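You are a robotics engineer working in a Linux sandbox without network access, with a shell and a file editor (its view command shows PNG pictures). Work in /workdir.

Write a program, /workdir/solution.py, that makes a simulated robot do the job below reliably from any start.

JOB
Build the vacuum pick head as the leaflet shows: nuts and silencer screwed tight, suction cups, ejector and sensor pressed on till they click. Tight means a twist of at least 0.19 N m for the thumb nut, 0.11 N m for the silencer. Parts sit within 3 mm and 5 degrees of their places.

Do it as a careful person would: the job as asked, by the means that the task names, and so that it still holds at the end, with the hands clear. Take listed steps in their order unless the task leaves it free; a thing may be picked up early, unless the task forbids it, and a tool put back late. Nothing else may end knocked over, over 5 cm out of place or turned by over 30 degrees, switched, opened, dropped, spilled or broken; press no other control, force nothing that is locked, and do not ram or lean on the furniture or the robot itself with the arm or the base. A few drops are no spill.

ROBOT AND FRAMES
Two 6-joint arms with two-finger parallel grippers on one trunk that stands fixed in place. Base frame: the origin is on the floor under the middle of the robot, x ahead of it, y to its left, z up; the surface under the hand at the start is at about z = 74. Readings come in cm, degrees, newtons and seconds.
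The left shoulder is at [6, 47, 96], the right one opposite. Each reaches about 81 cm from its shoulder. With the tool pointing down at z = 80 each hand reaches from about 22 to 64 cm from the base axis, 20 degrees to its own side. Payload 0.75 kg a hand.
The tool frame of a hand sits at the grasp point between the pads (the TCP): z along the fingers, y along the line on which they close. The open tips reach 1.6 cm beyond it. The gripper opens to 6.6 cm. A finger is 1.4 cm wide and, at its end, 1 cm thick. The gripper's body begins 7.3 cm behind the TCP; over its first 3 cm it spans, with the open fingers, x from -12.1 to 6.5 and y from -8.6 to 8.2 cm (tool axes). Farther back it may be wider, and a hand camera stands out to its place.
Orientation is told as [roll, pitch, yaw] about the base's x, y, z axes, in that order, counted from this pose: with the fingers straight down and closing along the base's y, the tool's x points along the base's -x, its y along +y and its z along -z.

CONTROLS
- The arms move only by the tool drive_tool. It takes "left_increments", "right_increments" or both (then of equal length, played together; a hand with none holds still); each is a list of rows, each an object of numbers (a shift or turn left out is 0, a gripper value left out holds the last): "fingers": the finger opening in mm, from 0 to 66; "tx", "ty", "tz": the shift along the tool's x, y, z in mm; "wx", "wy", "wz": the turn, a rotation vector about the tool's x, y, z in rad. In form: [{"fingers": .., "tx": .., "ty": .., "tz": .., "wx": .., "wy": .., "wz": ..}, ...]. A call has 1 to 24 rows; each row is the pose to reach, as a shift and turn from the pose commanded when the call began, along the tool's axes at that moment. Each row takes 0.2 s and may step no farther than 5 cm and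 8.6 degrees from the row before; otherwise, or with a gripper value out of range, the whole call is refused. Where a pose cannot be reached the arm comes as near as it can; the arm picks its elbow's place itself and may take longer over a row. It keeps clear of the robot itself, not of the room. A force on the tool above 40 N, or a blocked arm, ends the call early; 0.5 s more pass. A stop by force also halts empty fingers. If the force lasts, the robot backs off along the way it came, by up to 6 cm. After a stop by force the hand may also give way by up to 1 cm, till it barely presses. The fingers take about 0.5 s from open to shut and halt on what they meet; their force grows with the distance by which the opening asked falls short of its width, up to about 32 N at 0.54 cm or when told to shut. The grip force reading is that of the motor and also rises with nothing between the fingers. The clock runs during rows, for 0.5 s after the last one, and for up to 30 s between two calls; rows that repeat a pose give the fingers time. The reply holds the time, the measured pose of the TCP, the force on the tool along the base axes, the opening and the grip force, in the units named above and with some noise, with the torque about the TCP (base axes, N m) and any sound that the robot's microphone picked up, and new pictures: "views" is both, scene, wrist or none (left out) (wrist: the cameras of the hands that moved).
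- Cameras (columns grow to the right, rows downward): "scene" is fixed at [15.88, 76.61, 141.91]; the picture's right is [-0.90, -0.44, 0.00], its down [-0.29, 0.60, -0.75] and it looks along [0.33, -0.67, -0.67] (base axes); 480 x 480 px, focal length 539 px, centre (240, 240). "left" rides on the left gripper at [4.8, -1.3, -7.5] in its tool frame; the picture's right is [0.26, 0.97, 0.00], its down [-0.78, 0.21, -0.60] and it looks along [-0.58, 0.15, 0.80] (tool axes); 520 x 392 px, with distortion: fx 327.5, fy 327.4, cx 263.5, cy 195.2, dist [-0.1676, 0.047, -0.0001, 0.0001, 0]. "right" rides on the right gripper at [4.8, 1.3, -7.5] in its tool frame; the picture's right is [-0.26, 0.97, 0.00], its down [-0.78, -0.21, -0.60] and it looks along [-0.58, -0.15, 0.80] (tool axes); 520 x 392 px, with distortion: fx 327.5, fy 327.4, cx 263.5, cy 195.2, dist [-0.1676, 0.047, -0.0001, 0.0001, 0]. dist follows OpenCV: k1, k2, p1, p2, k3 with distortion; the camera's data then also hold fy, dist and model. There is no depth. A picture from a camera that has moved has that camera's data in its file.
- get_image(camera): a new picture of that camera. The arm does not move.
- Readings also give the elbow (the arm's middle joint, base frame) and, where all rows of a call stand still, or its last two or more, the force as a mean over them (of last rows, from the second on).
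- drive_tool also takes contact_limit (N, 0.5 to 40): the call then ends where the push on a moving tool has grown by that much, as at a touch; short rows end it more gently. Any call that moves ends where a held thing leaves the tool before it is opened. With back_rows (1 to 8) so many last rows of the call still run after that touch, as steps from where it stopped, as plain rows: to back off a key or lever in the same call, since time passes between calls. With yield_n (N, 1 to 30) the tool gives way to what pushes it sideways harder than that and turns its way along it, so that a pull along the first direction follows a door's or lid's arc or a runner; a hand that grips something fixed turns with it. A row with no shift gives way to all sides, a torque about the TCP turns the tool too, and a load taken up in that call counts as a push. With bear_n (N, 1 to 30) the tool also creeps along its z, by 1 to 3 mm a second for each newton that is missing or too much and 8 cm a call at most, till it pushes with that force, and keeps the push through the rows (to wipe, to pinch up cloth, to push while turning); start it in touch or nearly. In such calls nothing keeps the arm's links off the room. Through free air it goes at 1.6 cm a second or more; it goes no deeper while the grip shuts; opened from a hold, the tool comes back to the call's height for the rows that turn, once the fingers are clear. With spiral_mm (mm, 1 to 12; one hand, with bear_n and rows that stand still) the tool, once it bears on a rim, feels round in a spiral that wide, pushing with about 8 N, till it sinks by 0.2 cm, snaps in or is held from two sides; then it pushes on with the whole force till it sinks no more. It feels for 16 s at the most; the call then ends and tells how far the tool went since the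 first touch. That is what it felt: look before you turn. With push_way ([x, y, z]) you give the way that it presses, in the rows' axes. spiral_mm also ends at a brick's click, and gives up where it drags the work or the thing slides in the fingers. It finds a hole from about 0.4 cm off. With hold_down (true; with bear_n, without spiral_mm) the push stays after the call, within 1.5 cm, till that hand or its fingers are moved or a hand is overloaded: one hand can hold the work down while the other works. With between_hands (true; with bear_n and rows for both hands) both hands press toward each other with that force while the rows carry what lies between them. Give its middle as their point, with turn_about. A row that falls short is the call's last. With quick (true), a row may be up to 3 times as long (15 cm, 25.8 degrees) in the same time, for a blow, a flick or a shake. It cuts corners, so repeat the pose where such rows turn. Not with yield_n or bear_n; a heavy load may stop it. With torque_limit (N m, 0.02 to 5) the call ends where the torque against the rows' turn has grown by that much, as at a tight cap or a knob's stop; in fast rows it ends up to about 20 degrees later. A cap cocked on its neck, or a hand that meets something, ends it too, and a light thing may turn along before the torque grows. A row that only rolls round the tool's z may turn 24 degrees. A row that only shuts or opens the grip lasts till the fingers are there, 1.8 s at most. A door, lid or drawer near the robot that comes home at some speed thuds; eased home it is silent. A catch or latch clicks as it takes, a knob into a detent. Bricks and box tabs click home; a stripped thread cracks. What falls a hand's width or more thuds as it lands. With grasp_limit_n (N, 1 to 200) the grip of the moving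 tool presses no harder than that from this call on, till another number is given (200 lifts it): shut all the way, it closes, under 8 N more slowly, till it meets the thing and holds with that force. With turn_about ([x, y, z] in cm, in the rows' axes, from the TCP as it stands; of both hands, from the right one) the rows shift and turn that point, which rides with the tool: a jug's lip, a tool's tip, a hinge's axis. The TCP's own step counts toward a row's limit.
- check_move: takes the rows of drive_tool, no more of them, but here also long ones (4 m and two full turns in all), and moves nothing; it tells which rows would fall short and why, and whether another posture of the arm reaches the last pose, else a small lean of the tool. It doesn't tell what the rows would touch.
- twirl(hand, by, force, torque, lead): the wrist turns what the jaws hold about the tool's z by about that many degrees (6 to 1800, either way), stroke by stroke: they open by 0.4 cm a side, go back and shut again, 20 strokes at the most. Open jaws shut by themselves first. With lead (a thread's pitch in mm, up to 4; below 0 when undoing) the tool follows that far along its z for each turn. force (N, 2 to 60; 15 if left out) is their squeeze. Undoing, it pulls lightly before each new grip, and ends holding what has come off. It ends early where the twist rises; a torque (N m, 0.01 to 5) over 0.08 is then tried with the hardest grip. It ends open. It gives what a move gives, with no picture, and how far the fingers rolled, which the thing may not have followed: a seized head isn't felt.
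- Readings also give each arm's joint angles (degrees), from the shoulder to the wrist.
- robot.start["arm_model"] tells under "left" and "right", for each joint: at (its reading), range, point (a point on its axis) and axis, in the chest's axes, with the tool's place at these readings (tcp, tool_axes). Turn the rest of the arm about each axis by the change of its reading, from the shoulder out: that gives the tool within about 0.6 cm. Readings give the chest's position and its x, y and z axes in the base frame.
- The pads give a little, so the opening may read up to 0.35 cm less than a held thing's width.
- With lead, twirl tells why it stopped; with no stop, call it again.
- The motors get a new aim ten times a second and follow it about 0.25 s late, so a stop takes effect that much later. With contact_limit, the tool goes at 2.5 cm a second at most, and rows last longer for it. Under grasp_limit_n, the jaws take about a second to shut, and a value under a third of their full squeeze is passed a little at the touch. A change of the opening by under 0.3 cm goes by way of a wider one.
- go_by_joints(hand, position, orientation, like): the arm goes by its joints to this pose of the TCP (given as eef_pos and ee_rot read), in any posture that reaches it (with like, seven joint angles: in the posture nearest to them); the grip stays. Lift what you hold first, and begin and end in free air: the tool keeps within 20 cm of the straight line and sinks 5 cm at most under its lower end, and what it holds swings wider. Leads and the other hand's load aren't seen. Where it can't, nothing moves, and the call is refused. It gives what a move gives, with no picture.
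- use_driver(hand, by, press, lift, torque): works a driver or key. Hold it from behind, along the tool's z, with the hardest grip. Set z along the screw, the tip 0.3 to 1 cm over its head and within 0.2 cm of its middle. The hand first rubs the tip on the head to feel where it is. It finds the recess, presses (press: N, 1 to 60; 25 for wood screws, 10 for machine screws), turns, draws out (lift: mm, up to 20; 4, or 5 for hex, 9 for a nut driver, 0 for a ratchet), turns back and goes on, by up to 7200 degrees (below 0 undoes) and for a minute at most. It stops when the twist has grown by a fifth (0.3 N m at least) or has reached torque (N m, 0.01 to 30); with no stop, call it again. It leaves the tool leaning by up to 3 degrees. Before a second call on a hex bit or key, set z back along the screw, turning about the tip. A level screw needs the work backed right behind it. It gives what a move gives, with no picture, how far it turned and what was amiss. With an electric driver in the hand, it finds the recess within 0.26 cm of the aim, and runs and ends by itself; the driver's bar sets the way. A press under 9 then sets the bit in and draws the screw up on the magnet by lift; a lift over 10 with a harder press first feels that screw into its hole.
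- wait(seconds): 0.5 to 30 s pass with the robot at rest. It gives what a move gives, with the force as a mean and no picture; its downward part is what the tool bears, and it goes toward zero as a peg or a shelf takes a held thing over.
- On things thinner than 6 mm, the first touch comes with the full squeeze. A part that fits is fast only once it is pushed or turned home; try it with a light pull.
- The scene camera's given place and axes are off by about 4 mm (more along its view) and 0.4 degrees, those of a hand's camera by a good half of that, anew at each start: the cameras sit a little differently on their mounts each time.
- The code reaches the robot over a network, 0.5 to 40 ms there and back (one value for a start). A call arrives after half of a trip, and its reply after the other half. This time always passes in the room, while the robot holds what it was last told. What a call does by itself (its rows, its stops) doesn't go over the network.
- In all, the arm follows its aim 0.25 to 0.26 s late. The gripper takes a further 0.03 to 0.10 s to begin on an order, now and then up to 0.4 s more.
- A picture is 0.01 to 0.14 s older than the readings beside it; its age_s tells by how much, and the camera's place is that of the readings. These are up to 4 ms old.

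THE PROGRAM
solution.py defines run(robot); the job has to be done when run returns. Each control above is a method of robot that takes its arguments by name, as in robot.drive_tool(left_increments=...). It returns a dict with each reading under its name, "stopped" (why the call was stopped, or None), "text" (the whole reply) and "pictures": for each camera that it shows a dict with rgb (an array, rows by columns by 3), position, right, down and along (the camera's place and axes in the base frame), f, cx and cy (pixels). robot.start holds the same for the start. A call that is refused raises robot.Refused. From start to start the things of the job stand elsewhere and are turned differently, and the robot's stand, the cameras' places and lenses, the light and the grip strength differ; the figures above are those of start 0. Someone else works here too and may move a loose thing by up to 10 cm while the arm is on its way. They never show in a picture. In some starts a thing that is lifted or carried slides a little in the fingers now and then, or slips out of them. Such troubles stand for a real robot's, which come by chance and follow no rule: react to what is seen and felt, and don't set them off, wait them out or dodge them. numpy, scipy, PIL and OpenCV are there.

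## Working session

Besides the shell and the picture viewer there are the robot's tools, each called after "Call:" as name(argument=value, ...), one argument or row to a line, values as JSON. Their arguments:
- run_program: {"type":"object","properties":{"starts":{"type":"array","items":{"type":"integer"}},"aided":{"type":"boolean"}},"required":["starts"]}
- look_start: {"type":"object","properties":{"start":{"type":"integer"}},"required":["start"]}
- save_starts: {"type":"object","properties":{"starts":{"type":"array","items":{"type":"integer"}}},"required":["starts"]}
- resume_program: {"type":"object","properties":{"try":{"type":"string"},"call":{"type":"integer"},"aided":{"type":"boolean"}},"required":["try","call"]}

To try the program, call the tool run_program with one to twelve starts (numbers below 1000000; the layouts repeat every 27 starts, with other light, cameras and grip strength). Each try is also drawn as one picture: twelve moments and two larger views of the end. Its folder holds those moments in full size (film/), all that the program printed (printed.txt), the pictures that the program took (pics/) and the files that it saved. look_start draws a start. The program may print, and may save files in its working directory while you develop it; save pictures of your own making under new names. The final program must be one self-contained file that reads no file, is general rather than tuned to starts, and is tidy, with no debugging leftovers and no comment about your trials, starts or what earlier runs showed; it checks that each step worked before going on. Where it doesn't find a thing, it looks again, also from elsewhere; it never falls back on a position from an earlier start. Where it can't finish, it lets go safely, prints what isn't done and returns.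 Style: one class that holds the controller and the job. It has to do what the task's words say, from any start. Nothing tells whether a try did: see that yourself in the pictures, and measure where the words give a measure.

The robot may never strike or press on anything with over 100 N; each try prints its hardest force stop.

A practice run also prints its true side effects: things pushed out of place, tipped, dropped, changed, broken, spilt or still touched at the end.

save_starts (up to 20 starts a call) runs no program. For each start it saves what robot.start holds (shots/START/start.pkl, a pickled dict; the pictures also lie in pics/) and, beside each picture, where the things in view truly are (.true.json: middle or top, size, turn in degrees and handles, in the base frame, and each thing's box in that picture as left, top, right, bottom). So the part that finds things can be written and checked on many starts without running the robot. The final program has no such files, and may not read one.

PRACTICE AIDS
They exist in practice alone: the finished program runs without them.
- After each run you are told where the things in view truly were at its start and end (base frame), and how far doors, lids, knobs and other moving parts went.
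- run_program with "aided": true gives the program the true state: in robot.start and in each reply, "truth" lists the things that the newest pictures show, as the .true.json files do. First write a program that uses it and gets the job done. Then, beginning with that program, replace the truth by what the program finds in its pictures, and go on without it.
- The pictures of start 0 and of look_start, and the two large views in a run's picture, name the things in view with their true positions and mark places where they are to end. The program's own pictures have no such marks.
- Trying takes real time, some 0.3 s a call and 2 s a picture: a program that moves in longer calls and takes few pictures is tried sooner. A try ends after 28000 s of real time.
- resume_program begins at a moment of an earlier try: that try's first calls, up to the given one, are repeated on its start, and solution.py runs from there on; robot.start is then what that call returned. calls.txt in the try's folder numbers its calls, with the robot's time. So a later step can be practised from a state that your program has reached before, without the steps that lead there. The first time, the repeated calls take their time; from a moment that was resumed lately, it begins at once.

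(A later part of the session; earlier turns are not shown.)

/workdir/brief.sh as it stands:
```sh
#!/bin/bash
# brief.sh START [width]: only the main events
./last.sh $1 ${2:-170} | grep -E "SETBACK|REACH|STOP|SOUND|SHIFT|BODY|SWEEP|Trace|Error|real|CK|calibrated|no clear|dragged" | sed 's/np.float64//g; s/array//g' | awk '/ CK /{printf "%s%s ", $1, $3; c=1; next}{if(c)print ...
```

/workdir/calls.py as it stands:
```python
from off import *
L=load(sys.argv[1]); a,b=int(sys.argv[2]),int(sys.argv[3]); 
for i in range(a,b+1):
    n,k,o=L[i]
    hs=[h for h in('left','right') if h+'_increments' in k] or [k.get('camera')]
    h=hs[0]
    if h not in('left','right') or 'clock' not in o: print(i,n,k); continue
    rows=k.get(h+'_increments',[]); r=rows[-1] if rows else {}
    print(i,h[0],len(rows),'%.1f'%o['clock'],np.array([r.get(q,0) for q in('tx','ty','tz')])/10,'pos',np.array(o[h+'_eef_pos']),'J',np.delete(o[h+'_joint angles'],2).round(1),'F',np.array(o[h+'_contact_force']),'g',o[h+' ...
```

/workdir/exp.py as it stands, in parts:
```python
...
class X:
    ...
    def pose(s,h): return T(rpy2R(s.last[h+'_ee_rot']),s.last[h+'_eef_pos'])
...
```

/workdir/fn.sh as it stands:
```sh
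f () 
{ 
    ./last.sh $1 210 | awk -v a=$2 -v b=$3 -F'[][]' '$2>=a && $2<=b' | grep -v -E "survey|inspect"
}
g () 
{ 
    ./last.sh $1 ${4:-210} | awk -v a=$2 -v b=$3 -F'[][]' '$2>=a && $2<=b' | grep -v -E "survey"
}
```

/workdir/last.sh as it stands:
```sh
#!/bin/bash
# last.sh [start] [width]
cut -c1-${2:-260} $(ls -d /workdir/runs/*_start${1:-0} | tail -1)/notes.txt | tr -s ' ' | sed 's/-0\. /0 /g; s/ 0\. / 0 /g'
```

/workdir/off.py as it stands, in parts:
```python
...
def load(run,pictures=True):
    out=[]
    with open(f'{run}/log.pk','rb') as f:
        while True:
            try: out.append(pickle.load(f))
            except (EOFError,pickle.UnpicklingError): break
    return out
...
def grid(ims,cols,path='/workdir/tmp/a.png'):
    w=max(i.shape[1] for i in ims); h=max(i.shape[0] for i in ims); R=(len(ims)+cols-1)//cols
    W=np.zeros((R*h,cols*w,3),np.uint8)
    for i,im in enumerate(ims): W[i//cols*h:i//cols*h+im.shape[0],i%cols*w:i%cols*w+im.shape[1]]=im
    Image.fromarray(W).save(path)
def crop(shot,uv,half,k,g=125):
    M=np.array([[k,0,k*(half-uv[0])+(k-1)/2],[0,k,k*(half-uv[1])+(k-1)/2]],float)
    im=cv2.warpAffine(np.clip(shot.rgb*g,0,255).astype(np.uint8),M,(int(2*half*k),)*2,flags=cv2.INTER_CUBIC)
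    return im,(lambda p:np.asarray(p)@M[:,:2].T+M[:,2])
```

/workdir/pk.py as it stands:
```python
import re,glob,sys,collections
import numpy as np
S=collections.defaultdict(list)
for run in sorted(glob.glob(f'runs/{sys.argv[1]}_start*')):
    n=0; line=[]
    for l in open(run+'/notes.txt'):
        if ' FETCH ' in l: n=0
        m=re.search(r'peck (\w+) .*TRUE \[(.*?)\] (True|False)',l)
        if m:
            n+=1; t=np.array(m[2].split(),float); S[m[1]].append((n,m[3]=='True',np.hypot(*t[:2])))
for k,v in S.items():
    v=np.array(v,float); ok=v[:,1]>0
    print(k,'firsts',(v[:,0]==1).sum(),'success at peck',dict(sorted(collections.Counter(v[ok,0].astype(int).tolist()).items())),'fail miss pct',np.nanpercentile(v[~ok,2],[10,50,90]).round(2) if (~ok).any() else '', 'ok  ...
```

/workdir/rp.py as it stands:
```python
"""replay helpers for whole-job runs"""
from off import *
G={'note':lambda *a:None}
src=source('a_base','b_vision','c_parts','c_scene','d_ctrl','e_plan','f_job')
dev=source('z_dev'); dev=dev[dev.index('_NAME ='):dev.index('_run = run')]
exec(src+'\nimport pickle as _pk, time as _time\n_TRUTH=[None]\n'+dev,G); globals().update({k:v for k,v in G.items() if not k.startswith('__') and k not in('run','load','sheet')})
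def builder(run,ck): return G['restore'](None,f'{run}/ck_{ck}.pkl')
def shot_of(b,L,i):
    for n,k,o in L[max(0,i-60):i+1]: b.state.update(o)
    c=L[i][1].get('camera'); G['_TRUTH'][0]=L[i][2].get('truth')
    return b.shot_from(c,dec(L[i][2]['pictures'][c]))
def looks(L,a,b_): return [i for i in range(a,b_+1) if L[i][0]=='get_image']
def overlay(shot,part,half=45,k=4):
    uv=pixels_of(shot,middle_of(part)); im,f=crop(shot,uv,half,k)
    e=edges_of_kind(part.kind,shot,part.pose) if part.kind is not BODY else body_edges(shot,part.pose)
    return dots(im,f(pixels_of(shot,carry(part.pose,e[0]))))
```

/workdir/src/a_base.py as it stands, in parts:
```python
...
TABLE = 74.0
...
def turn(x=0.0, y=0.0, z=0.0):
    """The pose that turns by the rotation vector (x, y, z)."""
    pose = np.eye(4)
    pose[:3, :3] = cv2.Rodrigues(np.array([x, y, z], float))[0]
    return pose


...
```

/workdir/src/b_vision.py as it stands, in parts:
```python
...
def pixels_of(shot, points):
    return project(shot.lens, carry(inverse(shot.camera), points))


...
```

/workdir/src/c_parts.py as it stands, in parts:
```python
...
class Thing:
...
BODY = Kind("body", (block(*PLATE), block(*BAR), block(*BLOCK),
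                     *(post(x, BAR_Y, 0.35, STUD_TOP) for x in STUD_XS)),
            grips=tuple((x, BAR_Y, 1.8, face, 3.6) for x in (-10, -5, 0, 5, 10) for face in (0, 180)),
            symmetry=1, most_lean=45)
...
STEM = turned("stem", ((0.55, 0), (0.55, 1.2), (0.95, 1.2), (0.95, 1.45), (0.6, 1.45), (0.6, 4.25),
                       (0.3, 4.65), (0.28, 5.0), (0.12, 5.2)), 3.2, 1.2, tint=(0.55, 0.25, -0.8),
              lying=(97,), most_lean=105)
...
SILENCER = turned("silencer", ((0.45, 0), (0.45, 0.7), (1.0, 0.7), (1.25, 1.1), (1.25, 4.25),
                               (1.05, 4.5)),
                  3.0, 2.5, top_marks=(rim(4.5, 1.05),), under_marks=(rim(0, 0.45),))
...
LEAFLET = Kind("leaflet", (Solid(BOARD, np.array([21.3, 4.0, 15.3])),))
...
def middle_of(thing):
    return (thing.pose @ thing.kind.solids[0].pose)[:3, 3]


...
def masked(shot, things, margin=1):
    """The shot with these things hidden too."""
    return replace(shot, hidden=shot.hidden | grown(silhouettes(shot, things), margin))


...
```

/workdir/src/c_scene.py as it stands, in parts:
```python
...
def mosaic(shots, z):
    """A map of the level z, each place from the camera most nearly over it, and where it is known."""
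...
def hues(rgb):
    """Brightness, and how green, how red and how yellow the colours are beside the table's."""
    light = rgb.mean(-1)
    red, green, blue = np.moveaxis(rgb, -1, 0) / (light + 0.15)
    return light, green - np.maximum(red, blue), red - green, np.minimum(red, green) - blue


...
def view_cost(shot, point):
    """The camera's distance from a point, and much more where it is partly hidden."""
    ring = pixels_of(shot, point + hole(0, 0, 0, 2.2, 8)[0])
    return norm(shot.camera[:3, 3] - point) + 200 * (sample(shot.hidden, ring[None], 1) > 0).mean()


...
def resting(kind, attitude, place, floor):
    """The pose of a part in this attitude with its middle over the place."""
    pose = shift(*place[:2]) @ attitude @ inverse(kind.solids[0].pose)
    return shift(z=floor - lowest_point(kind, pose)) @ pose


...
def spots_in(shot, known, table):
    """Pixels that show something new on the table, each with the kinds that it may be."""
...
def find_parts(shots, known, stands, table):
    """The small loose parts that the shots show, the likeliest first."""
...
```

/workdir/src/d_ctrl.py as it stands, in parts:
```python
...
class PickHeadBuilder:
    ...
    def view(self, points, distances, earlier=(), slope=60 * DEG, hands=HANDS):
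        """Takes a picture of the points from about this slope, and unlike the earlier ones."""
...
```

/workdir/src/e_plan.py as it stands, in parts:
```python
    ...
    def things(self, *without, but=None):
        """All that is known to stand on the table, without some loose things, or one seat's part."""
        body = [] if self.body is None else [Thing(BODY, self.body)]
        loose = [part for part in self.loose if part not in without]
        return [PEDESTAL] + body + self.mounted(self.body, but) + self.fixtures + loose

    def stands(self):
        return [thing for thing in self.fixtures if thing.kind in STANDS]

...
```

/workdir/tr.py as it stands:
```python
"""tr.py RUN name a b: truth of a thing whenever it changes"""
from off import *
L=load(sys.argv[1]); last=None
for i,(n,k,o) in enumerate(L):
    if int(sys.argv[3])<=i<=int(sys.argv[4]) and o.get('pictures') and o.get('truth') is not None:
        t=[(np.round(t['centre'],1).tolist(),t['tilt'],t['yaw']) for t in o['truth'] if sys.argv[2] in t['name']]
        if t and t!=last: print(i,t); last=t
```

```bash
cd /workdir; cp -r src old/src_028; for s in 25 1 2 3; do echo == $s; ./brief.sh $s 150; done
```

```text
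== 25
[39] calibrated 14 [1.28 1.69 1.11 1.78 2.28 1.8 1.17 1.17 1.06 1.01 1.53 1.26 1.78 1.15] [40.86 7.08] 2.94 [([-0.99, -0.2 , 0.44, 1.61, -1.9
[39]cal 
[65] BODY 4.88 [-2. -5.] 50.0 [] left cost 1.1 lean 8/8 grip [ 0.16 -2.8 3.04] -> [38.88 2.06 74. ] 1.0
[80] dragged [0.48 0.53] 8.23 -0.5
[108]0 [137]1 [178]2 [214]3 [252]4 [337]5 
[341] SHIFT nut right cost 7.1 lean 8/7 grip [0.14 0.08 2.19] -> [27.6 8. 74. ] 1.0
[453]6 
[458] SHIFT silencer right cost 4.7 lean 8/8 grip [-0.06 -0.02 3.5 ] -> [27.6 8. 74. ] 1.0
[484] SETBACK the silencer is not where it was
[513] SHIFT silencer left cost 8.0 lean 52/36 grip [0. 0.99 3.76] -> [33.2 28. 74. ] 1.0
[533] SETBACK the silencer is not where it was
[558] SETBACK no silencer is to be seen
[584] SETBACK no silencer is to be seen
[610] SETBACK the silencer is not where it was
[636] SETBACK no silencer is to be seen
[662] SETBACK no silencer is to be seen
[688] SETBACK the silencer is not where it was
[714] SETBACK no silencer is to be seen
[717] real 1863 s, cpu 239 s
== 1
[39] calibrated 14 [1.08 0.86 0.7 0.93 0.62 1. 0.78 1.36 0.42 0.9 1.02 0.93 0.54 1.3 ] [38.17 -9.18] -176.03 [([ 0.05, -0.23, 0.11, -0.6 , 
[39]cal 
[64] BODY 2.19 [-1. -5.] 0.0 [] right cost 0.8 lean 0/0 grip [ 0 -2.8 3.05] -> [ 37.14 -14.17 74. ] 1.0
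[81] dragged [-0.13 0.25] -0.35 -1.78
[108]0 [135]1 [178]2 [204]3 
[209] SHIFT strip left cost 12.1 lean 0/0 grip [0. 0 1.75] -> [29.2 10. 74. ] 1.0
[220] SETBACK the fingers did not close on the part as they should
[223] STOP drive_tool stopped in row 5 (left hand): the force on the tool passed its limit at 52 N (the readings are from after the stop); the command
[249] SETBACK the strip is not where it was
[279] SETBACK the strip is not where it was
[308] SETBACK the strip is not where it was
[334] SETBACK the strip is not where it was
[366] SETBACK the strip is not where it was
[428]4 [531]5 
[535] SHIFT nut right cost 8.0 lean 30/30 grip [-0.31 -0.54 2.03] -> [ 51.2 -26. 74. ] 1.0
[629]6 [689]7 [723]8 [747]9 [771]10 [804]11 [829]12 [852]13 
[855] real 2287 s, cpu 316 s
== 2
[43] calibrated 15 [1.29 1.22 1.53 1.19 1.09 1.1 0.95 1.88 1.34 1.93 2.06 1.19 2.04 1.89] [53.57 -2.44] -9.45 [([-0.12, -0.39, 0.71, -0.18, -2.
[43]cal 
[69] BODY 12.91 [-12. 7.] -50.0 ['ejector', 'cup'] left cost 4.4 lean 15/15 grip [-10.32 -2.8 3.01] -> [41.57 4.54 74. ] 1.0
[74] SHIFT ejector left cost 0.3 lean 0/0 grip [0. 0 2.9] -> [30.8 22. 74. ] 1.0
[89] BODY 12.91 [-12. 7.] -50.0 ['cup'] left cost 4.4 lean 15/15 grip [-10.32 -2.8 3.01] -> [41.57 4.54 74. ] 1.0
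[93] SHIFT cup left cost 0.5 lean 0/0 grip [0. 0 2.3] -> [36.8 26. 74. ] 1.0
[108] BODY 12.91 [-13. 7.] -50.0 [] left cost 4.5 lean 15/15 grip [-10.32 -2.8 3.01] -> [40.57 4.54 74. ] 1.0
[122] dragged [0.56 0.29] -2.27 -2.39
[151]0 [184]1 [211]2 [240]3 [275]4 
[279] SHIFT nut right cost 6.2 lean 0/0 grip [0. 0 2.2] -> [30.8 -2. 74. ] 1.0
[384]5 
[388] SHIFT nut right cost 7.3 lean 23/23 grip [-0.48 0 2.1 ] -> [ 42.8 -38. 74. ] 1.0
[496]6 
[501] SHIFT silencer right cost 4.6 lean 0/0 grip [0. 0 3.5] -> [30.8 -2. 74. ] 1.0
[571]7 [630]8 [659]9 
[666] SETBACK the cup is not where it was
[715]10 [740]11 [770]12 
[791] SOUND ['heard: pop']
[791] SETBACK the hand did not get to its place
[860]13 
[863] real 2184 s, cpu 217 s
== 3
[42] calibrated 14 [2.85 2.22 1.69 2.11 1.28 1.09 1.7 1.54 2.71 2.56 1.48 2.54 1.56 1.02] [42.13 -7.49] 88.27 [([-0.73, 0.07, -0.43, 0.53, -1.
[42]cal [103]0 [136]1 [176]2 [207]3 
[222] STOP drive_tool stopped in row 9 (right hand): the held thing left the tool; the commanded pose is now the measured one
[222] SETBACK the arm was stopped on its way: stopped in row 9 (right hand): the held thing left the tool; the commanded pose is now the measured one
[255] SHIFT nut right cost 0.8 lean 0/0 grip [0. 0 2.2] -> [ 29.6 -20. 74. ] 1.0
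[308]4 [393]5 
[398] SHIFT nut left cost 7.6 lean 23/22 grip [-0.12 0.46 2.1 ] -> [41.6 14. 74. ] 1.0
[514]6 [577]7 [609]8 
[622] no clear way
[636]9 [662]10 [689]11 
[696] REACH [' row 9 (row 9: joint 2 at its end (1 is at the shoulder); short by 1.2 cm and 3.0 degrees)']
[696] SETBACK the arm was stopped on its way: a pose is out of reach
[727] SHIFT cup left cost 11.5 lean 90/2 grip [0. 1.25 1.4 ] -> [29.6 10.95 75.12] 0.0
[772]12 [803]13 
[806] real 2171 s, cpu 231 s
```

```bash
cd /workdir && for s in 4 11 12 20 23 7; do echo == $s; ./brief.sh $s 130 | grep -v -E "SHIFT|BODY|dragged|calibrated"; done; python3 pk.py 028; grep -h caught runs/028_*/notes.txt | tr -s ' ' | cut -c1-120
```

```text
== 4
[39]cal 
[134]0 [171]1 [197]2 [227]3 [265]4 [359]5 [460]6 [528]7 [556]8 
[556] SETBACK no sensor is to be seen
[604]9 [629]10 [657]11 [684]12 [710]13 
[713] real 1848 s, cpu 180 s
== 11
[42]cal [95]0 [121]1 [154]2 [183]3 [218]4 
[326]5 [409]6 [473]7 [502]8 [527]9 [553]10 [575]11 [600]12 [628]13 
[630] real 1638 s, cpu 142 s
== 12
[43]cal 
[111]0 [138]1 [174]2 [205]3 
[237] SETBACK the strip is not where it was
[295]4 [380]5 [474]6 [533]7 [570]8 [598]9 [626]10 [654]11 [679]12 [702]13 
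[705] real 1806 s, cpu 147 s
== 20
[41]cal 
[133]0 [163]1 [191]2 
[239]3 [296]4 [404]5 
[528]6 [601]7 [632]8 [658]9 [686]10 [716]11 [739]12 [765]13 
[768] real 1859 s, cpu 149 s
== 23
[41]cal 
[74] SETBACK the nut is not where it was
[163]0 [199]1 [226]2 [252]3 [284]4 
[389]5 
[426] STOP drive_tool stopped in row 3 (right hand): the held thing left the tool; the commanded pose is now the measured one
[426] SETBACK the arm was stopped on its way: stopped in row 3 (right hand): the held thing left the tool; the commanded pose is n
[542]6 [597]7 [627]8 [653]9 [676]10 [699]11 [724]12 [749]13 
[752] real 1999 s, cpu 218 s
== 7
[42]cal 
[106]0 [136]1 [167]2 
[183] SETBACK a pose is out of reach
[248] REACH [' row 2 (row 2: joint 2 at its end (1 is at the shoulder); short by 0.9 cm and 0.0 degrees)']
[275]3 [314]4 [404]5 [482]6 [544]7 [571]8 [597]9 [623]10 [647]11 [676]12 
[721]13 
[723] real 1964 s, cpu 187 s
stem firsts 40 success at peck {1: 29, 2: 4, 3: 6, 4: 1} fail miss pct [0.06 0.19 0.28] ok miss [0.16 0.43]
nut firsts 20 success at peck {1: 20} fail miss pct  ok miss [0.09 0.14]
silencer firsts 9 success at peck {1: 8, 2: 1} fail miss pct [0.08 0.08 0.08] ok miss [0.08 0.22]
ejector firsts 9 success at peck {1: 5, 2: 3, 6: 1} fail miss pct [0.24 0.4  0.51] ok miss [0.11 0.21]
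sensor firsts 9 success at peck {1: 9} fail miss pct  ok miss [0.09 0.14]
cup firsts 36 success at peck {1: 35, 2: 1} fail miss pct [0.28 0.28 0.28] ok miss [0.1  0.16]
[285] caught 1.1 0.75 [0.03 0.09] TRUE [ 0.1 0.18 -2.45]
[261] caught 2.39 1.97 [0.1 0.13] TRUE [ 0.16 0.11 -1.21]
[266] caught 1.11 0.71 [0.03 0.09] TRUE [ 0.1 0.01 -2.48]
[229] caught 0.74 0.34 [ 0.05 -0.09] TRUE [ 0.05 -0.04 -0.59]
[258] caught 4.19 3.67 [0.38 0.25] TRUE [0.48 0.33 0.57]
[260] caught 4.04 3.67 [0. 0.] TRUE [0.35 0.43 0.42]
[262] caught 4.23 3.67 [0. 0.] TRUE [0.35 0.44 0.61]
[264] caught 4.54 3.67 [0. 0.] TRUE [0.5 0.32 0.91]
[266] caught 4.44 3.67 [0. 0.] TRUE [0.44 0.35 0.82]
[268] caught 4.4 3.67 [0. 0.] TRUE [0.4 0.37 0.79]
[191] caught 0.3 -0.1 [ 0.08 -0.06] TRUE [-0.16 0.15 -1.15]
[296] caught 1.79 1.49 [-0.11 -0.05] TRUE [-0.06 -0.12 -1.83]
[294] caught 2.86 2.56 [0.15 0.17] TRUE [-0.05 0.08 -0.65]
[298] caught 1.8 1.5 [0.06 0.11] TRUE [-0.16 -0.28 -1.72]
[301] caught 1.79 1.33 [0.08 0.15] TRUE [ 0.01 -0.23 -1.74]
```

```bash
cd /workdir && . ./fn.sh; g 25 455 640 200 | grep -v -E "shut|body"; python3 tr.py runs/028_start25 silencer 450 720
```

```text
[458] inspect silencer [ 62.81 -29.4 76.24] sil(63,-29,0.1 m0.87)
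[458] SHIFT silencer right cost 4.7 lean 8/8 grip [-0.06 -0.02 3.5 ] -> [27.6 8. 74. ] 1.0
[460] sight silencer [ 0.1 -0.01 -0.16] 0.1 107 0.88
[464] sight silencer [-0.06 0.01 0.11] 0.3 125 0.98
[464] at grasp [-0.04 -0.01 0.15] true-est [ 0.15 0.4 -0.08] tilt 0/1
[470] load 0.24 [ 0.04 0 0.21] 83 42 0.95 H [ 0.4 0 3.33] true-est [-0.09 0.11 -0.19] tilt 0/1
[473] placed [ 0.01 0.07 -0.06] [27.6 8. 74. ]
[480] inspect silencer [27.61 8.07 76.25] sil(28,8,-0.0 m0.94)
[480] FETCH silencer left cost 0.3 lean 0/0 grip [0. 0 3.5] -> seat
[484] sight silencer [0. 0 0.] 0.0 0 0.0
[484] SETBACK the silencer is not where it was
[513] inspect silencer [34.54 13.7 76.15] cup(37,21,0.1 m0.99) sil(35,13,1.0 t89 m0.54)
[513] SHIFT silencer left cost 8.0 lean 52/36 grip [0. 0.99 3.76] -> [33.2 28. 74. ] 1.0
[516] sight silencer [-0.07 0.07 -0.04] 0.7 88 0.68
[519] sight silencer [ 0.01 0.05 -0.08] 0.8 86 0.68
[519] at grasp [ 0.06 -0.13 -0.05] true-est [0.43 0.51 0.38] tilt 90/88
[524] load -7.02 [ 0.06 -0.04 0.07] 60 52 0.61 H [2.29 0 3.15] true-est [-0.37 -0.21 0.71] tilt 178/0
[526] placed [ 0.01 -0.08 -0.17] [33.2 28. 74. ]
[533] inspect silencer [33.21 27.92 76.25] cup(37,21,-0.1 m0.96)
[533] SETBACK the silencer is not where it was
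[558] SETBACK no silencer is to be seen
[584] SETBACK no silencer is to be seen
[610] inspect silencer [ 75.7 -21.33 76.19] 
[610] SETBACK the silencer is not where it was
[636] SETBACK no silencer is to be seen
453 [([62.9, -29.0, 76.2], 0, 120.0)]
470 [([27.5, 8.0, 79.8], 0, 148.0)]
478 [([27.5, 8.2, 76.2], 0, 148.0)]
484 [([35.3, 13.7, 75.3], 90, 126.0)]
489 [([35.5, 13.9, 75.3], 90, 126.0)]
521 [([35.5, 13.9, 75.2], 90, 126.0)]
524 [([32.8, 27.9, 80.5], 178, 144.0)]
531 [([32.8, 27.6, 76.3], 180, 144.0)]
```

```bash
cd /workdir && cat > t33.py <<'EOF'
from rp import *
ims=[]
for s,end in ((25,513),(25,533)):
    run=f'runs/028_start{s}'; L=load(run); b2=builder(run,'6')
    idx=looks(L,end-8,end)[-2:]
    shots=[shot_of(b2,L,i) for i in idx]
    T=[t for t in G['_TRUTH'][0] if t['name']=='silencer'][0]
    m=np.array(T['centre']); area=np.array([m-4,m+4])
    print([[(p,k[0].name) for p,k in spots_in(s_,[],area)] for s_ in shots])
    t=time.time(); P=[p for p in find_parts(shots,[],b2.stands(),area) if p.kind is SILENCER]
    print(end,T['centre'],T['tilt'],T['yaw'],[(middle_of(p)-m,p.pose[:3,2],round(p.merit,2)) for p in P],time.time()-t)
    p=P[0] if P else Thing(SILENCER,resting(SILENCER,turn(np.pi),m+(.4,.3,0),TABLE))
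    ims+=[overlay(s,p,60,3.3) for s in shots]
    if end==513: ims+=[overlay(shot_of(b2,L,519),p,120,1.65)]
grid(ims,3)
EOF
python3 t33.py
```

```text
[[(array([295.57, 159.49]), 'silencer')], [(array([247.14, 132.86]), 'silencer')]]
513 [35.5, 13.9, 75.3] 90 126.0 [(array([-0.38, -0.64, -0.26]), array([0.81, 0.58, 0.03]), np.float64(0.54))] 1.90315842628479
[[(array([298, 181]), 'nut')], [(array([309, 138]), 'nut')]]
533 [32.8, 27.6, 76.3] 180 144.0 [] 2.1248795986175537
```

View /workdir/tmp/a.png

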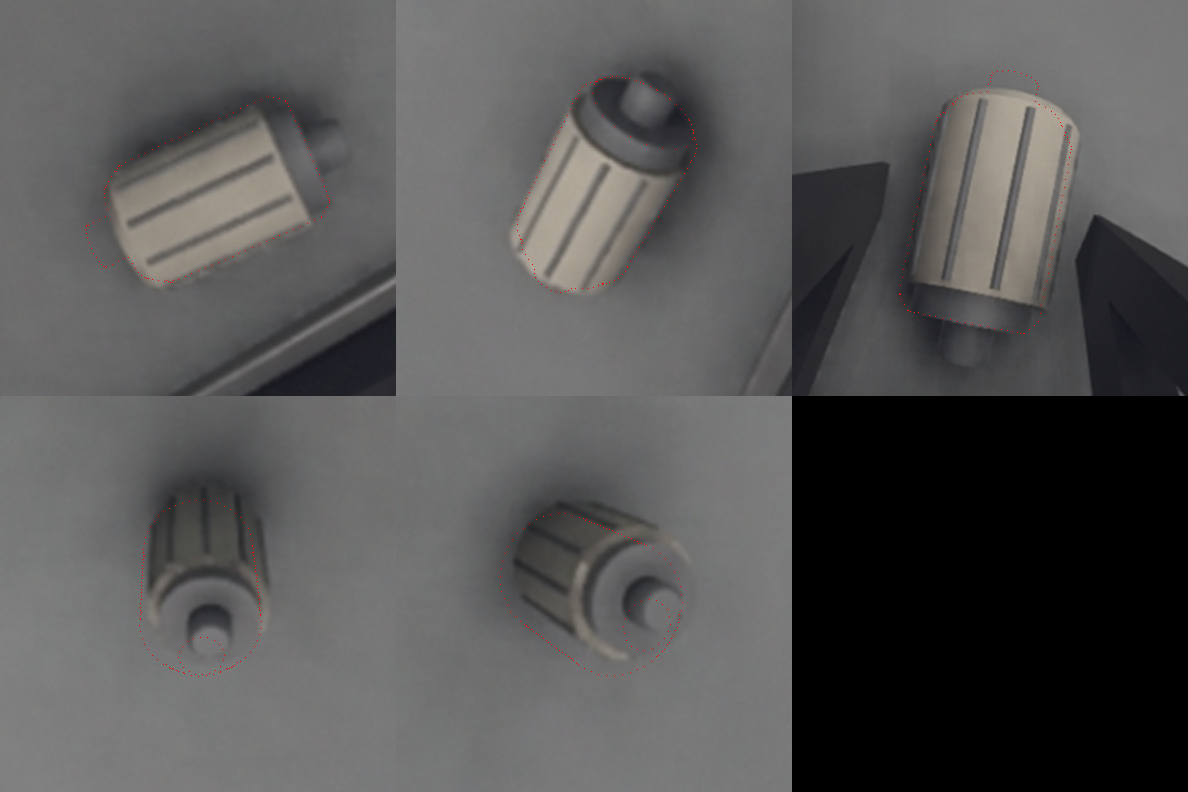

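```bash
cd /workdir && cat > t35.py <<'EOF'
from rp import *
run='runs/028_start25'; L=load(run); b2=builder(run,'6'); ims=[]
for i in looks(L,525,533)[-2:]+looks(L,535,558):
    s=shot_of(b2,L,i); m=np.array([33.2,27.9,76.3])
    if view_cost(s,m)>60: continue
    light,green,red,yellow=hues(cv2.GaussianBlur(s.rgb,(0,0),.8)); uv=pixels_of(s,m)
    ims.append(crop(s,uv,40,2.5)[0])
    for mask in ((yellow>.04)&(light>.6),(yellow>.03)&(light>.4)): ims.append(crop(replace(s,rgb=np.dstack([mask]*3).astype(np.float32)),uv,40,2.5)[0])
grid(ims[:18],6)
EOF
python3 t35.py
```

```text
(no output)
```

View /workdir/tmp/a.png

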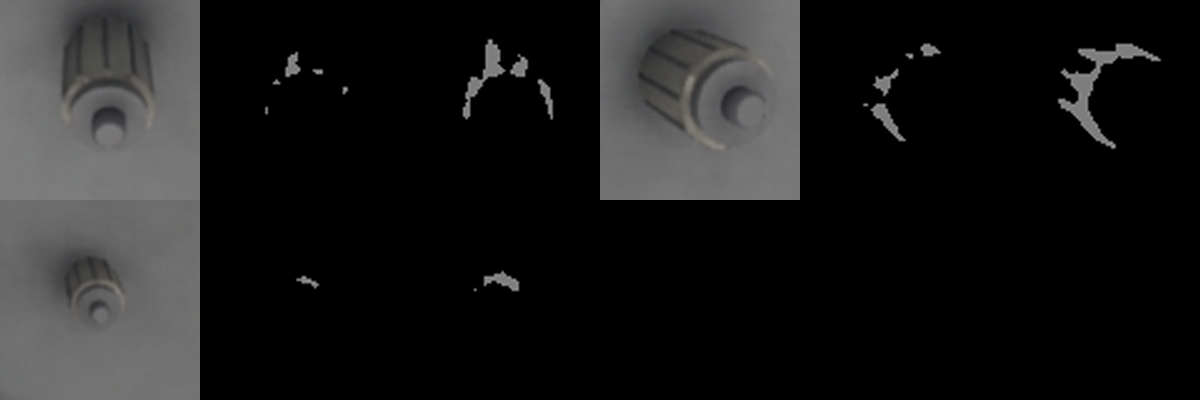

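```bash
cd /workdir && . ./fn.sh; g 1 204 395 230 | grep -v -E "body"; python3 tr.py runs/028_start1 strip 200 400; python3 calls.py runs/028_start1 218 226
```

```text
[204] sits stem [-0.01 -0.01 0.07] 0.94 94 true [ 7.56 -2.8 4. ] tilt 0 yaw 33
[204] CK 3 clock 357.8 cpu 107
[209] inspect strip [62.43 59.93 74.82] str(62,60,0.0 m0.56)
[209] SHIFT strip left cost 12.1 lean 0/0 grip [0. 0 1.75] -> [29.2 10. 74. ] 1.0
[211] sight strip [0.08 0 0.03] 0.6 73 0.53
[214] sight strip [ 0.18 -0.03 -0.19] 1.5 73 0.51
[214] at grasp [ 0.26 0.03 -0.16] true-est [ -4.54 -104.45 1.15] tilt 5/1
[219] sight strip [ 0.03 0.03 -0.03] 0.2 69 0.49
[219] at grasp [-0.13 0.02 -0.24] true-est [ -4.57 -104.48 1.18] tilt 5/2
[220] shut 0.0 2.8
[220] SETBACK the fingers did not close on the part as they should
[223] STOP drive_tool stopped in row 5 (left hand): the force on the tool passed its limit at 52 N (the readings are from after the stop); the commanded pose is now the mea
[249] inspect strip [19.22 18.12 74.4 ] str(19,18,0.0 t5 m0.24)
[249] SETBACK the strip is not where it was
[279] inspect strip [ 37.08 -17.9 75.26] sen(35,-25,0.7 m0.99) str(37,-18,0.4 m0.34)
[279] SETBACK the strip is not where it was
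[308] inspect strip [35.01 57.41 76.34] str(35,57,1.9 t48 m0.35)
[308] SETBACK the strip is not where it was
[334] inspect strip [38.06 57.57 75.29] str(38,58,1.0 t41 m0.30)
[334] SETBACK the strip is not where it was
[366] inspect strip [ 37.12 -17.83 74.99] sen(35,-25,0.6 m0.89) str(37,-18,0.0 m0.34)
[366] SETBACK the strip is not where it was
204 [([58.0, -44.2, 75.4], 5, -85.0)]
232 [([58.0, -44.2, 75.4], 5, -85.0), ([59.1, -35.5, 74.6], 0, -122.0)]
237 [([58.0, -44.2, 75.4], 5, -85.0)]
252 [([58.0, -44.2, 75.4], 5, -85.0), ([59.1, -35.5, 74.6], 0, -122.0)]
254 [([58.0, -44.2, 75.4], 5, -85.0)]
271 [([58.0, -44.2, 75.4], 5, -85.0), ([59.1, -35.5, 74.6], 0, -122.0)]
277 [([58.0, -44.2, 75.4], 5, -85.0)]
289 [([58.0, -44.2, 75.4], 5, -85.0), ([59.1, -35.5, 74.6], 0, -122.0)]
296 [([58.0, -44.2, 75.4], 5, -85.0)]
317 [([58.0, -44.2, 75.4], 5, -85.0), ([59.1, -35.5, 74.6], 0, -122.0)]
322 [([58.0, -44.2, 75.4], 5, -85.0)]
344 [([58.0, -44.2, 75.4], 5, -85.0), ([59.1, -35.5, 74.6], 0, -122.0)]
353 [([58.0, -44.2, 75.4], 5, -85.0)]
376 [([58.0, -44.2, 75.4], 5, -85.0), ([59.1, -35.5, 74.6], 0, -122.0)]
383 [([58.0, -44.2, 75.4], 5, -85.0)]
394 [([58.0, -44.2, 75.4], 5, -85.0), ([59.1, -35.5, 74.6], 0, -122.0)]
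218 l 1 378.4 [0.   0.   0.11] pos [62.88 60.53 75.63] J [-13.4  64.6  40.7   0.2  75.1 -14.4] F [-9.8 -1.3  5.1] g 4.09  
219 get_image {'camera': 'left'}
220 l 2 379.6 [0. 0. 0.] pos [62.76 60.35 75.25] J [-13.3  64.9  40.8   0.2  75.1 -14.5] F [0.7 0.5 2.4] g 0.0  
221 l 1 380.4 [-0.23  0.09 -0.58] pos [62.65 60.25 74.99] J [-13.3  65.   41.2   0.3  74.8 -14.8] F [6.3 2.5 0.1] g 0.0  
222 l 2 386.1 [0. 0. 0.] pos [62.57 60.57 74.87] J [-13.5  64.9  41.5   0.   74.5 -14.9] F [2.4 1.7 0.8] g 1.04  
223 l 5 387.9 [-0.5  0.5 -7. ] pos [62.43 60.54 75.05] J [-13.5  64.9  41.2  -0.1  75.3 -14.8] F [-2.2  0.4 -2.3] g 1.02 stopped in row 5 (left hand): the force on the tool passed i 
224 l 14 391.2 [ 32.69 -14.23 -24.45] pos [ 29.72  47.08 100.27] J [  0.6 -23.3 124.2  -1.   77.2  -0.5] F [5.9 1.1 0.2] g 1.11  
225 r 4 392.6 [ 1.94  4.98 -3.67] pos [ 28.14 -41.49 103.84] J [ 13.1 -18.9 114.1   1.   93.4  -4.4] F [-4.9 -1.2 -3.5] g 6.56  
226 get_image {'camera': 'right'}
```

```bash
cd /workdir && cat > t35.py <<'EOF'
from rp import *
run='runs/028_start1'; L=load(run); b=builder(run,'3'); ims=[]
shots=[shot_of(b,L,i) for i in looks(L,224,244)]
print(len(shots),b.table)
rgb,known=mosaic([masked(s,[t for t in b.things() if t.kind in(BODY,LEAFLET,STEM)]) for s in shots],TABLE+1.5)
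light,_,_,yellow=hues(rgb); pale=np.clip(3*(light-1.05)+12*np.minimum(yellow-.03,.05),-1,1)
f=lambda a:cv2.resize(np.clip(a,0,255).astype(np.uint8)[::-1,::-1],None,fx=1.5,fy=1.5)
ims=[f(rgb*125),f(np.dstack([pale*known*127+127]*3)),view(shot_of(b,L,211)),view(shot_of(b,L,209))]
grid(ims,2)
EOF
python3 t35.py
```

```text
9 ((np.float64(21.200000000000017), np.float64(-65.0), 0), (79.0, np.float64(59.20000000000195), 0))
```

View /workdir/tmp/a.png

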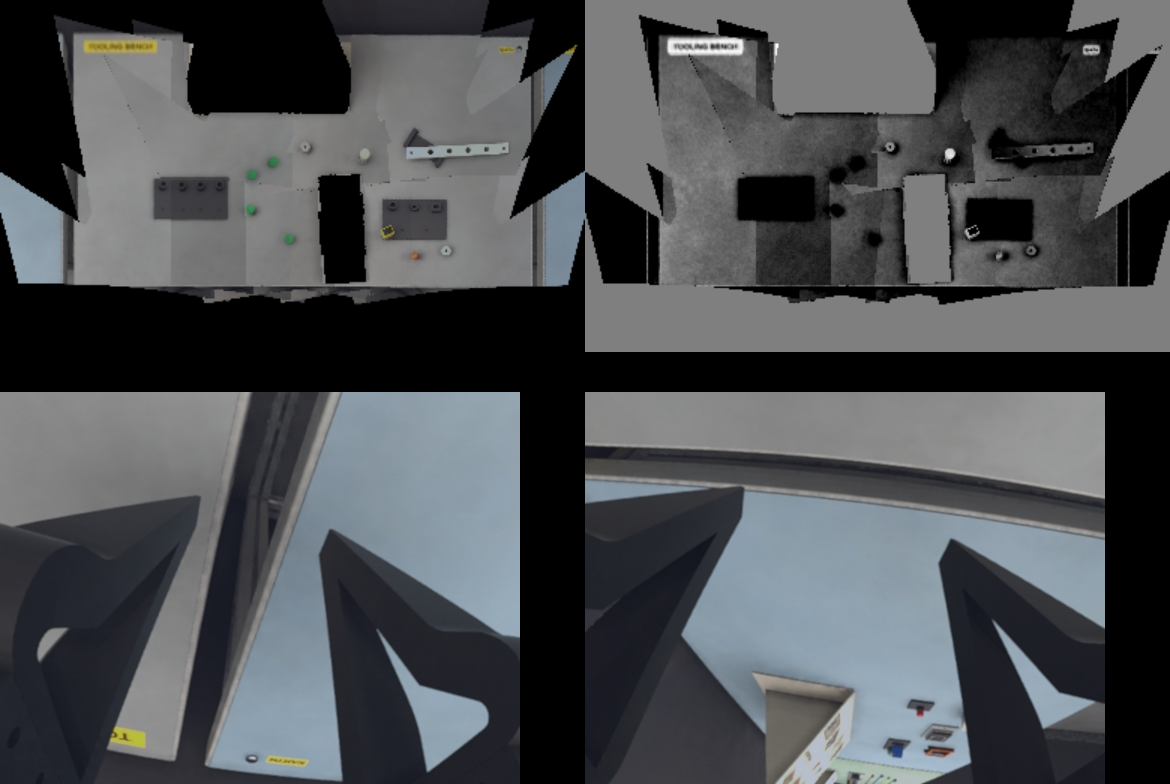

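```bash
cd /workdir && . ./fn.sh; g 12 205 262 200 | grep -v -E "body|shut"; echo; g 2 659 668 200;  g 2 770 800 200; python3 calls.py runs/028_start2 783 793; python3 tr.py runs/028_start2 cup 770 863 | cut -c1-200
```

```text
[205] sits stem [ 0.01 -0.04 0.03] 0.94 93 true [ 7.5 -2.83 4. ] tilt 0 yaw 275
[205] CK 3 clock 356.0 cpu 81
[210] inspect strip [ 62.2 -42.04 75.11] str(62,-42,0.7 t31 m0.95)
[210] SHIFT strip right cost 4.2 lean 0/31 grip [-4.5 0 1.75] -> [ 52. -56. 74.] 1.0
[212] sight strip [ 0.09 0.01 -0.09] 0.3 176 1.0
[218] sight strip [-0.04 0 -0.01] 0.2 150 0.99
[218] at grasp [0.11 0.08 0.19] true-est [0.6 0.12 0.03] tilt 29/30
[223] load -0.05 [ 0 0.01 -0.02] 72 72 0.65 H [-4.61 0 1.56] true-est [0.61 0.15 0.56] tilt 29/0
[225] placed [0.01 0.01 0.02] [ 52. -56. 74.]
[232] inspect strip [ 52.01 -55.99 74.4 ] str(52,-56,0.0 m0.81)
[232] FETCH strip right cost 3.8 lean 0/0 grip [0. 0 1.75] -> seat
[234] sight strip [ 0.02 -0.02 -0.11] 0.2 143 1.0
[237] sight strip [-0.07 0.08 0.01] 0.3 5 0.04
[237] SETBACK the strip is not where it was

[659] body [-0.39 0.04 0.1 ] 540 0.95
[659] sits sensor [-0.01 -0.01 0.02] 1.0 142 true [5.45 3.26 3.2 ] tilt 0 yaw 0
[659] CK 9 clock 1060.3 cpu 161
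[664] inspect cup [40.86 42.12 74.88] cup(41,42,-0.2 m0.95)
[664] FETCH cup left cost 2.0 lean 8/7 grip [-0.12 0.12 2.64] -> seat
[666] sight cup [0. 0 0.] 0.0 0 0.0
[666] SETBACK the cup is not where it was
[770] body [ 0.07 -0.06 -0.08] 654 0.81
[770] sits cup [ 0.02 0.02 -0.04] 0.95 62 true [ 2.47 -2.8 7. ] tilt 0 yaw 245
[770] CK 12 clock 1214.8 cpu 191
[774] inspect cup [71.85 24.26 74.81] cup(72,24,-0.1 m0.98)
[774] FETCH cup left cost 5.2 lean 38/38 grip [-0.66 0.38 2.39] -> seat
[776] sight cup [-0.1 -0.01 0.13] 0.1 87 1.0
[779] sight cup [ 0.06 -0.01 -0.01] 0.0 102 1.0
[779] at grasp [-0.04 0.05 0.02] true-est [-0.7 0.25 -0.07] tilt 0/0
[780] shut 2.14 2.3
[786] load -0.08 [-0.02 0.01 0.01] 73 71 0.97 H [-0.81 0 2.34] true-est [-0.67 0.12 -0.2 ] tilt 2/2
[786] body [0.11 0.06 0.06] 215 0.86
[791] SOUND ['heard: pop']
[791] SETBACK the hand did not get to its place
[793] load -0.16 [-0.01 0.01 0.01] 75 71 1.0 H [-0.81 0 2.34] true-est [-0.66 0.1 -0.16] tilt 1/1
[796] load -0.25 [ 0.04 0 -0.08] 72 71 1.0 H [-0.81 0 2.34] true-est [-0.57 0.04 0.03] tilt 1/0
[798] placed [ 0.05 -0.07 -0.02] [38.8 30. 74. ]
783 l 20 1238.6 [ 3.36 18.04 -6.89] pos [60.59  9.98 87.45] J [35.8 49.6 52.4 -7.3 48.6 56.2] F [ 9.  -6.9 -1.2] g 2.14  
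784 l 20 1243.1 [16.49 -5.81 -3.74] pos [45.9  -0.09 87.35] J [ 58.6  48.8  55.1 -32.4  62.4 -63.1] F [ 3.6 -4.7  0.6] g 2.14  
785 l 7 1245.0 [-3.65 -0.86 -2.78] pos [41.74 -2.16 88.34] J [ 65.   48.5  55.8 -39.5  66.7 -97.3] F [ 1.5 -3.5  0.2] g 2.14  
786 get_image {'camera': 'left'}
787 l 7 1247.4 [-4.39 -0.71  5.6 ] pos [41.69 -1.74 83.12] J [ 64.9  53.   57.2 -40.6  63.8 -95.5] F [-1.4  0.   8.6] g 2.14  
788 l 2 1248.4 [ 0.14  0.38 -0.05] pos [41.94 -2.   82.9 ] J [ 64.8  53.9  55.8 -40.4  64.  -95.6] F [-2.7  5.1  5.7] g 2.14  
789 l 2 1249.3 [ 1.54  0.33 -2.29] pos [41.92 -1.98 82.54] J [ 64.6  54.   56.3 -40.1  63.2 -95.3] F [  7.9 -12.5  -3.6] g 2.14  
790 l 1 1250.0 [ 0.35 -0.13 -0.42] pos [41.8  -1.9  82.51] J [ 64.7  53.8  56.7 -40.2  63.2 -95.1] F [ 10.4 -16.4  -6.8] g 2.14  
791 l 1 1250.8 [ 0.48  0.19 -0.49] pos [41.53 -1.7  82.58] J [ 64.9  53.7  56.5 -39.8  64.3 -95.1] F [-0.8  1.1 -3. ] g 2.14  
792 l 3 1251.9 [ 1.92 -0.37 -2.93] pos [41.45 -1.62 86.75] J [ 64.9  50.4  54.5 -37.9  68.9 -99. ] F [-0.2  0.2 -3.4] g 2.14  
793 get_image {'camera': 'left'}
770 [([33.8, 9.9, 81.0], 0, -46.0), ([71.3, 24.5, 74.9], 0, -163.0), ([36.5, 5.7, 81.0], 0, -179.0), ([39.2, 1.5, 81.0], 0, -172.0)]
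781 [([33.8, 9.9, 81.0], 0, -46.0), ([71.3, 24.6, 75.0], 0, -163.0), ([36.5, 5.7, 81.0], 0, -179.0), ([39.2, 1.5, 81.0], 0, -172.0)]
786 [([33.8, 9.9, 81.0], 0, -46.0), ([41.8, -2.9, 86.8], 2, -131.0), ([36.5, 5.7, 81.0], 0, -179.0), ([39.2, 1.5, 81.0], 0, -172.0)]
793 [([33.5, 10.2, 81.0], 0, -46.0), ([41.5, -2.3, 85.2], 1, -130.0), ([36.2, 6.0, 81.0], 0, -179.0), ([38.9, 1.8, 81.0], 0, -172.0)]
796 [([33.5, 10.2, 81.0], 0, -46.0), ([38.0, 30.0, 78.5], 1, 35.0), ([36.2, 6.0, 81.0], 0, -179.0), ([38.9, 1.8, 81.0], 0, -172.0)]
806 [([33.5, 10.2, 81.0], 0, -46.0), ([38.3, 30.0, 74.9], 0, 34.0), ([36.2, 6.0, 81.0], 0, -179.0), ([38.9, 1.8, 81.0], 0, -172.0)]
849 [([33.5, 10.2, 81.0], 0, -46.0), ([38.3, 30.0, 75.0], 0, 34.0), ([36.2, 6.0, 81.0], 0, -179.0), ([38.9, 1.8, 81.0], 0, -172.0)]
852 [([33.5, 10.2, 81.0], 0, -46.0), ([41.4, -2.3, 84.7], 1, -53.0), ([36.2, 6.0, 81.0], 0, -179.0), ([38.9, 1.8, 81.0], 0, -172.0)]
860 [([33.5, 10.2, 81.0], 0, -46.0), ([41.6, -2.4, 81.0], 0, -53.0), ([36.2, 6.0, 81.0], 0, -179.0), ([38.9, 1.8, 81.0], 0, -172.0)]
```

```bash
cd /workdir && . ./fn.sh; python3 tr.py runs/028_start12 "retaining" 225 270; g 3 207 224 170; g 3 609 624 170; g 3 689 698 170; python3 calls.py runs/028_start3 693 697; g 7 167 275 170 | grep -v -E "shut|body|sight|at grasp"; g 4 556 580 170; ./last.sh 4 900 | grep survey | tail -2; g 23 60 76 170
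```

```text
230 [([52.7, -55.4, 74.4], 0, 165.0)]
237 [([48.9, -62.5, 74.4], 0, 167.0)]
[207] body [-0.05 0.05 -0.04] 554 0.95
[207] sits stem [ 0.01 0.01 -0.03] 0.97 103 true [ 7.6 -2.74 4. ] tilt 0 yaw 55
[207] CK 3 clock 380.8 cpu 97
[212] inspect strip [ 29.22 -33.42 74.4 ] str(29,-33,0.0 m0.87)
[212] FETCH strip right cost 4.0 lean 0/0 grip [0. 0 1.75] -> seat
[214] sight strip [ 0.07 0.03 -0.04] 0.4 139 1.0
[218] sight strip [ 0 -0.03 0.05] 0.2 141 1.0
[218] at grasp [-0.1 -0.01 -0.06] true-est [-0.11 0.21 -0.01] tilt 0/0
[219] shut 2.69 2.8
[222] STOP drive_tool stopped in row 9 (right hand): the held thing left the tool; the commanded pose is now the measured one
[222] SETBACK the arm was stopped on its way: stopped in row 9 (right hand): the held thing left the tool; the commanded pose is now the measured one
[609] body [-0.04 -0.06 0.03] 549 0.93
[609] sits ejector [-0.03 0.02 0.02] 1.0 67 true [-5.46 3.31 2.6 ] tilt 1 yaw 2
[609] CK 8 clock 1029.7 cpu 170
[613] inspect sensor [ 71.68 -23.23 75.65] sen(72,-23,0.1 m0.95)
[613] FETCH sensor right cost 4.3 lean 38/37 grip [0. 0.76 3.29] -> seat
[616] sight sensor [-0.08 -0.1 0.13] 1.2 132 0.85
[619] sight sensor [-0.01 -0.02 0.01] 0.9 128 0.81
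[619] at grasp [ 0.07 -0.01 0.06] true-est [-0.09 0.56 -0.31] tilt 0/2
[620] shut 2.7 2.8
[622] no clear way
[689] body [-0.3 0 0.02] 635 0.81
[689] sits cup [-0.04 0 -0.02] 1.0 63 true [-2.55 -2.84 7. ] tilt 0 yaw 53
[689] CK 11 clock 1156.3 cpu 185
[694] inspect cup [50.09 26.94 75.24] cup(50,27,0.9 t71 m0.85) cup(49,20,0.9 t80 m0.83)
[694] FETCH cup left cost 5.7 lean 45/27 grip [-0.23 0.85 2.28] -> seat
[696] REACH [' row 9 (row 9: joint 2 at its end (1 is at the shoulder); short by 1.2 cm and 3.0 degrees)']
[696] SETBACK the arm was stopped on its way: a pose is out of reach
693 l 8 1165.4 [-6.17 -6.56  1.2 ] pos [48.45 21.62 84.21] J [25.7 40.1 72.6 13.4 74.5 71.6] F [-9.2  5.3  0.2] g 6.6  
694 get_image {'camera': 'left'}
695 l 20 1172.6 [-4.99 -1.89 -2.31] pos [53.44 24.01 85.14] J [ 22.9  60.6  32.6   8.  105.4 -87.4] F [-14.8   7.4   0.1] g 3.62  
696 l 11 1175.1 [ 2.79 -0.19  4.1 ] pos [53.48 26.42 83.51] J [  21.6   69.6   19.2    5.4  116.3 -156.5] F [ 2.4 -0.8  2.7] g 3.62  
697 l 20 1179.8 [-27.75 -32.25  -7.84] pos [ 32.28  57.35 104.19] J [-20.9  -4.8 100.3  -0.9  99.1 -37.4] F [7.3 2.4 2.3] g 6.61  
[167] sits stem [-0.03 -0.02 0.15] 0.9 94 true [ 2.55 -2.83 4. ] tilt 0 yaw 147
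[167] CK 2 clock 314.4 cpu 81
[171] inspect stem [58.09 34.44 76.73] ste(58,34,0.3 m0.88)
[171] FETCH stem left cost 3.5 lean 30/30 grip [-0.39 -0.22 3.98] -> seat
[183] load -7.18 [-0.19 0.02 0.07] 32 24 0.64 H [1.6 0 3.62] true-est [-0.69 -0.12 -0.29] tilt 1/1
[183] SETBACK a pose is out of reach
[185] load -1.17 [ 0.13 -0.02 0.34] 39 27 0.7 H [1.41 0.02 3.69] true-est [-0.64 -0.22 -0.3 ] tilt 1/7
[187] load -10.05 [-0.2 0.01 0.07] 47 34 0.69 H [1.54 0.01 4.03] true-est [-0.37 -0.29 0 ] tilt 9/0
[189] placed [-0.01 -0.04 0 ] [34. 20. 74.]
[216] sits stem [-0.01 0.01 1.1 ] 0.18 23 true [ 2.55 -2.83 4. ] tilt 0 yaw 147
[218] sits stem [-0.03 0.06 1.2 ] 0.15 39 true [ 2.55 -2.83 4. ] tilt 0 yaw 147
[220] sits stem [-0.02 0.05 1.2 ] 0.13 46 true [ 2.55 -2.83 4. ] tilt 0 yaw 147
[224] inspect stem [36.52 20.36 75.05] ste(37,20,1.3 t97 m0.83)
[224] SHIFT stem left cost 8.8 lean 60/37 grip [0. 1.08 3.83] -> [26. 6. 74.] 1.0
[243] load -0.77 [ 0.03 0 -0.11] 58 62 0.81 H [2.79 0 3. ] true-est [-0.25 -0.26 -0.05] tilt 3/0
[245] placed [0.01 0.04 0.01] [26. 6. 74.]
[248] REACH [' row 2 (row 2: joint 2 at its end (1 is at the shoulder); short by 0.9 cm and 0.0 degrees)']
[252] inspect stem [26.01 6.04 76.6 ] ste(26,6,0.1 m0.96)
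[252] FETCH stem right cost 0.3 lean 0/0 grip [0. 0 3.7] -> seat
[263] load -1.9 [ 0.06 -0.02 -0.15] 16 15 0.8 H [0.05 0 3.6 ] true-est [-0.67 -0.3 0.09] tilt 1/0
[267] peck stem [-0.02 -0.01 0.37] -0.18 [-0.03 -0.06 -0.42] TRUE [-0.09 -0.09 -0.33] True
[269] lowered -0.05
[275] sits stem [ 0.01 0 -0.02] 0.99 89 true [ 7.5 -2.83 4. ] tilt 0 yaw 292
[275] CK 3 clock 491.8 cpu 130
[556] body [-0.1 -0.01 -0.01] 453 0.9
[556] sits ejector [0 0.01 -0.05] 0.95 63 true [-5.5 3.25 2.6 ] tilt 1 yaw 207
[556] CK 8 clock 887.0 cpu 134
[556] SETBACK no sensor is to be seen
[577] body [-0.06 0.01 -0.05] 1178 0.83
[65] survey lea(78,-15,0.0 m0.79) ste(34,25,-0.0 m1.00) fit(41,-32,-0.1 m0.97) str(60,-35,-0.0 m0.83) str(60,-35,1.2 t14 m0.60) eje(42,0,-0.1 m0.99) cup(56,5,0.1 m0.99) cup(37,0,-0.1 m0.99) cup(48,31,0.2 m0.98) ste(49,11,-0.0 m0.97) ste(47,16,-0.1 m0.97) ste(45,5,-0.1 m0.95) ste(44,45,0.3 m0.88) nut(29,-18,-0.2 m0.84) sen(52,-39,0.2 m0.82) nut(53,-22,-0.0 m0.79) sil(27,-29,-0.1 m0.75) cup(44,27,1.1 t78 m0.66)
[577] survey lea(78,-15,0.0 m0.78) ste(34,25,0.1 m0.99) fit(41,-32,0.0 m0.70) str(60,-35,0.1 m0.82) cup(37,0,-0.0 m0.99) cup(56,5,0.1 m0.99) cup(48,31,0.2 m0.98) sen(52,-39,-0.0 m0.85) cup(44,27,1.3 t89 m0.78)
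[67] body [-0.11 -0.01 -0.05] 995 0.97
[67] BODY 2.36 [-1. -5.] 8.0 ['nut'] left cost 1.2 lean 8/8 grip [-0.16 -2.8 3.04] -> [41.73 -2.93 74. ] 1.0
[72] inspect nut [ 39.92 -17.04 74.74] sil(46,-15,-0.0 m0.88) nut(40,-17,0.0 m0.81)
[72] SHIFT nut right cost 0.8 lean 0/0 grip [0. 0 2.2] -> [ 31.2 -22. 74. ] 1.0
[74] sight nut [0. 0 0.] 0.0 0 0.0
[74] SETBACK the nut is not where it was
```

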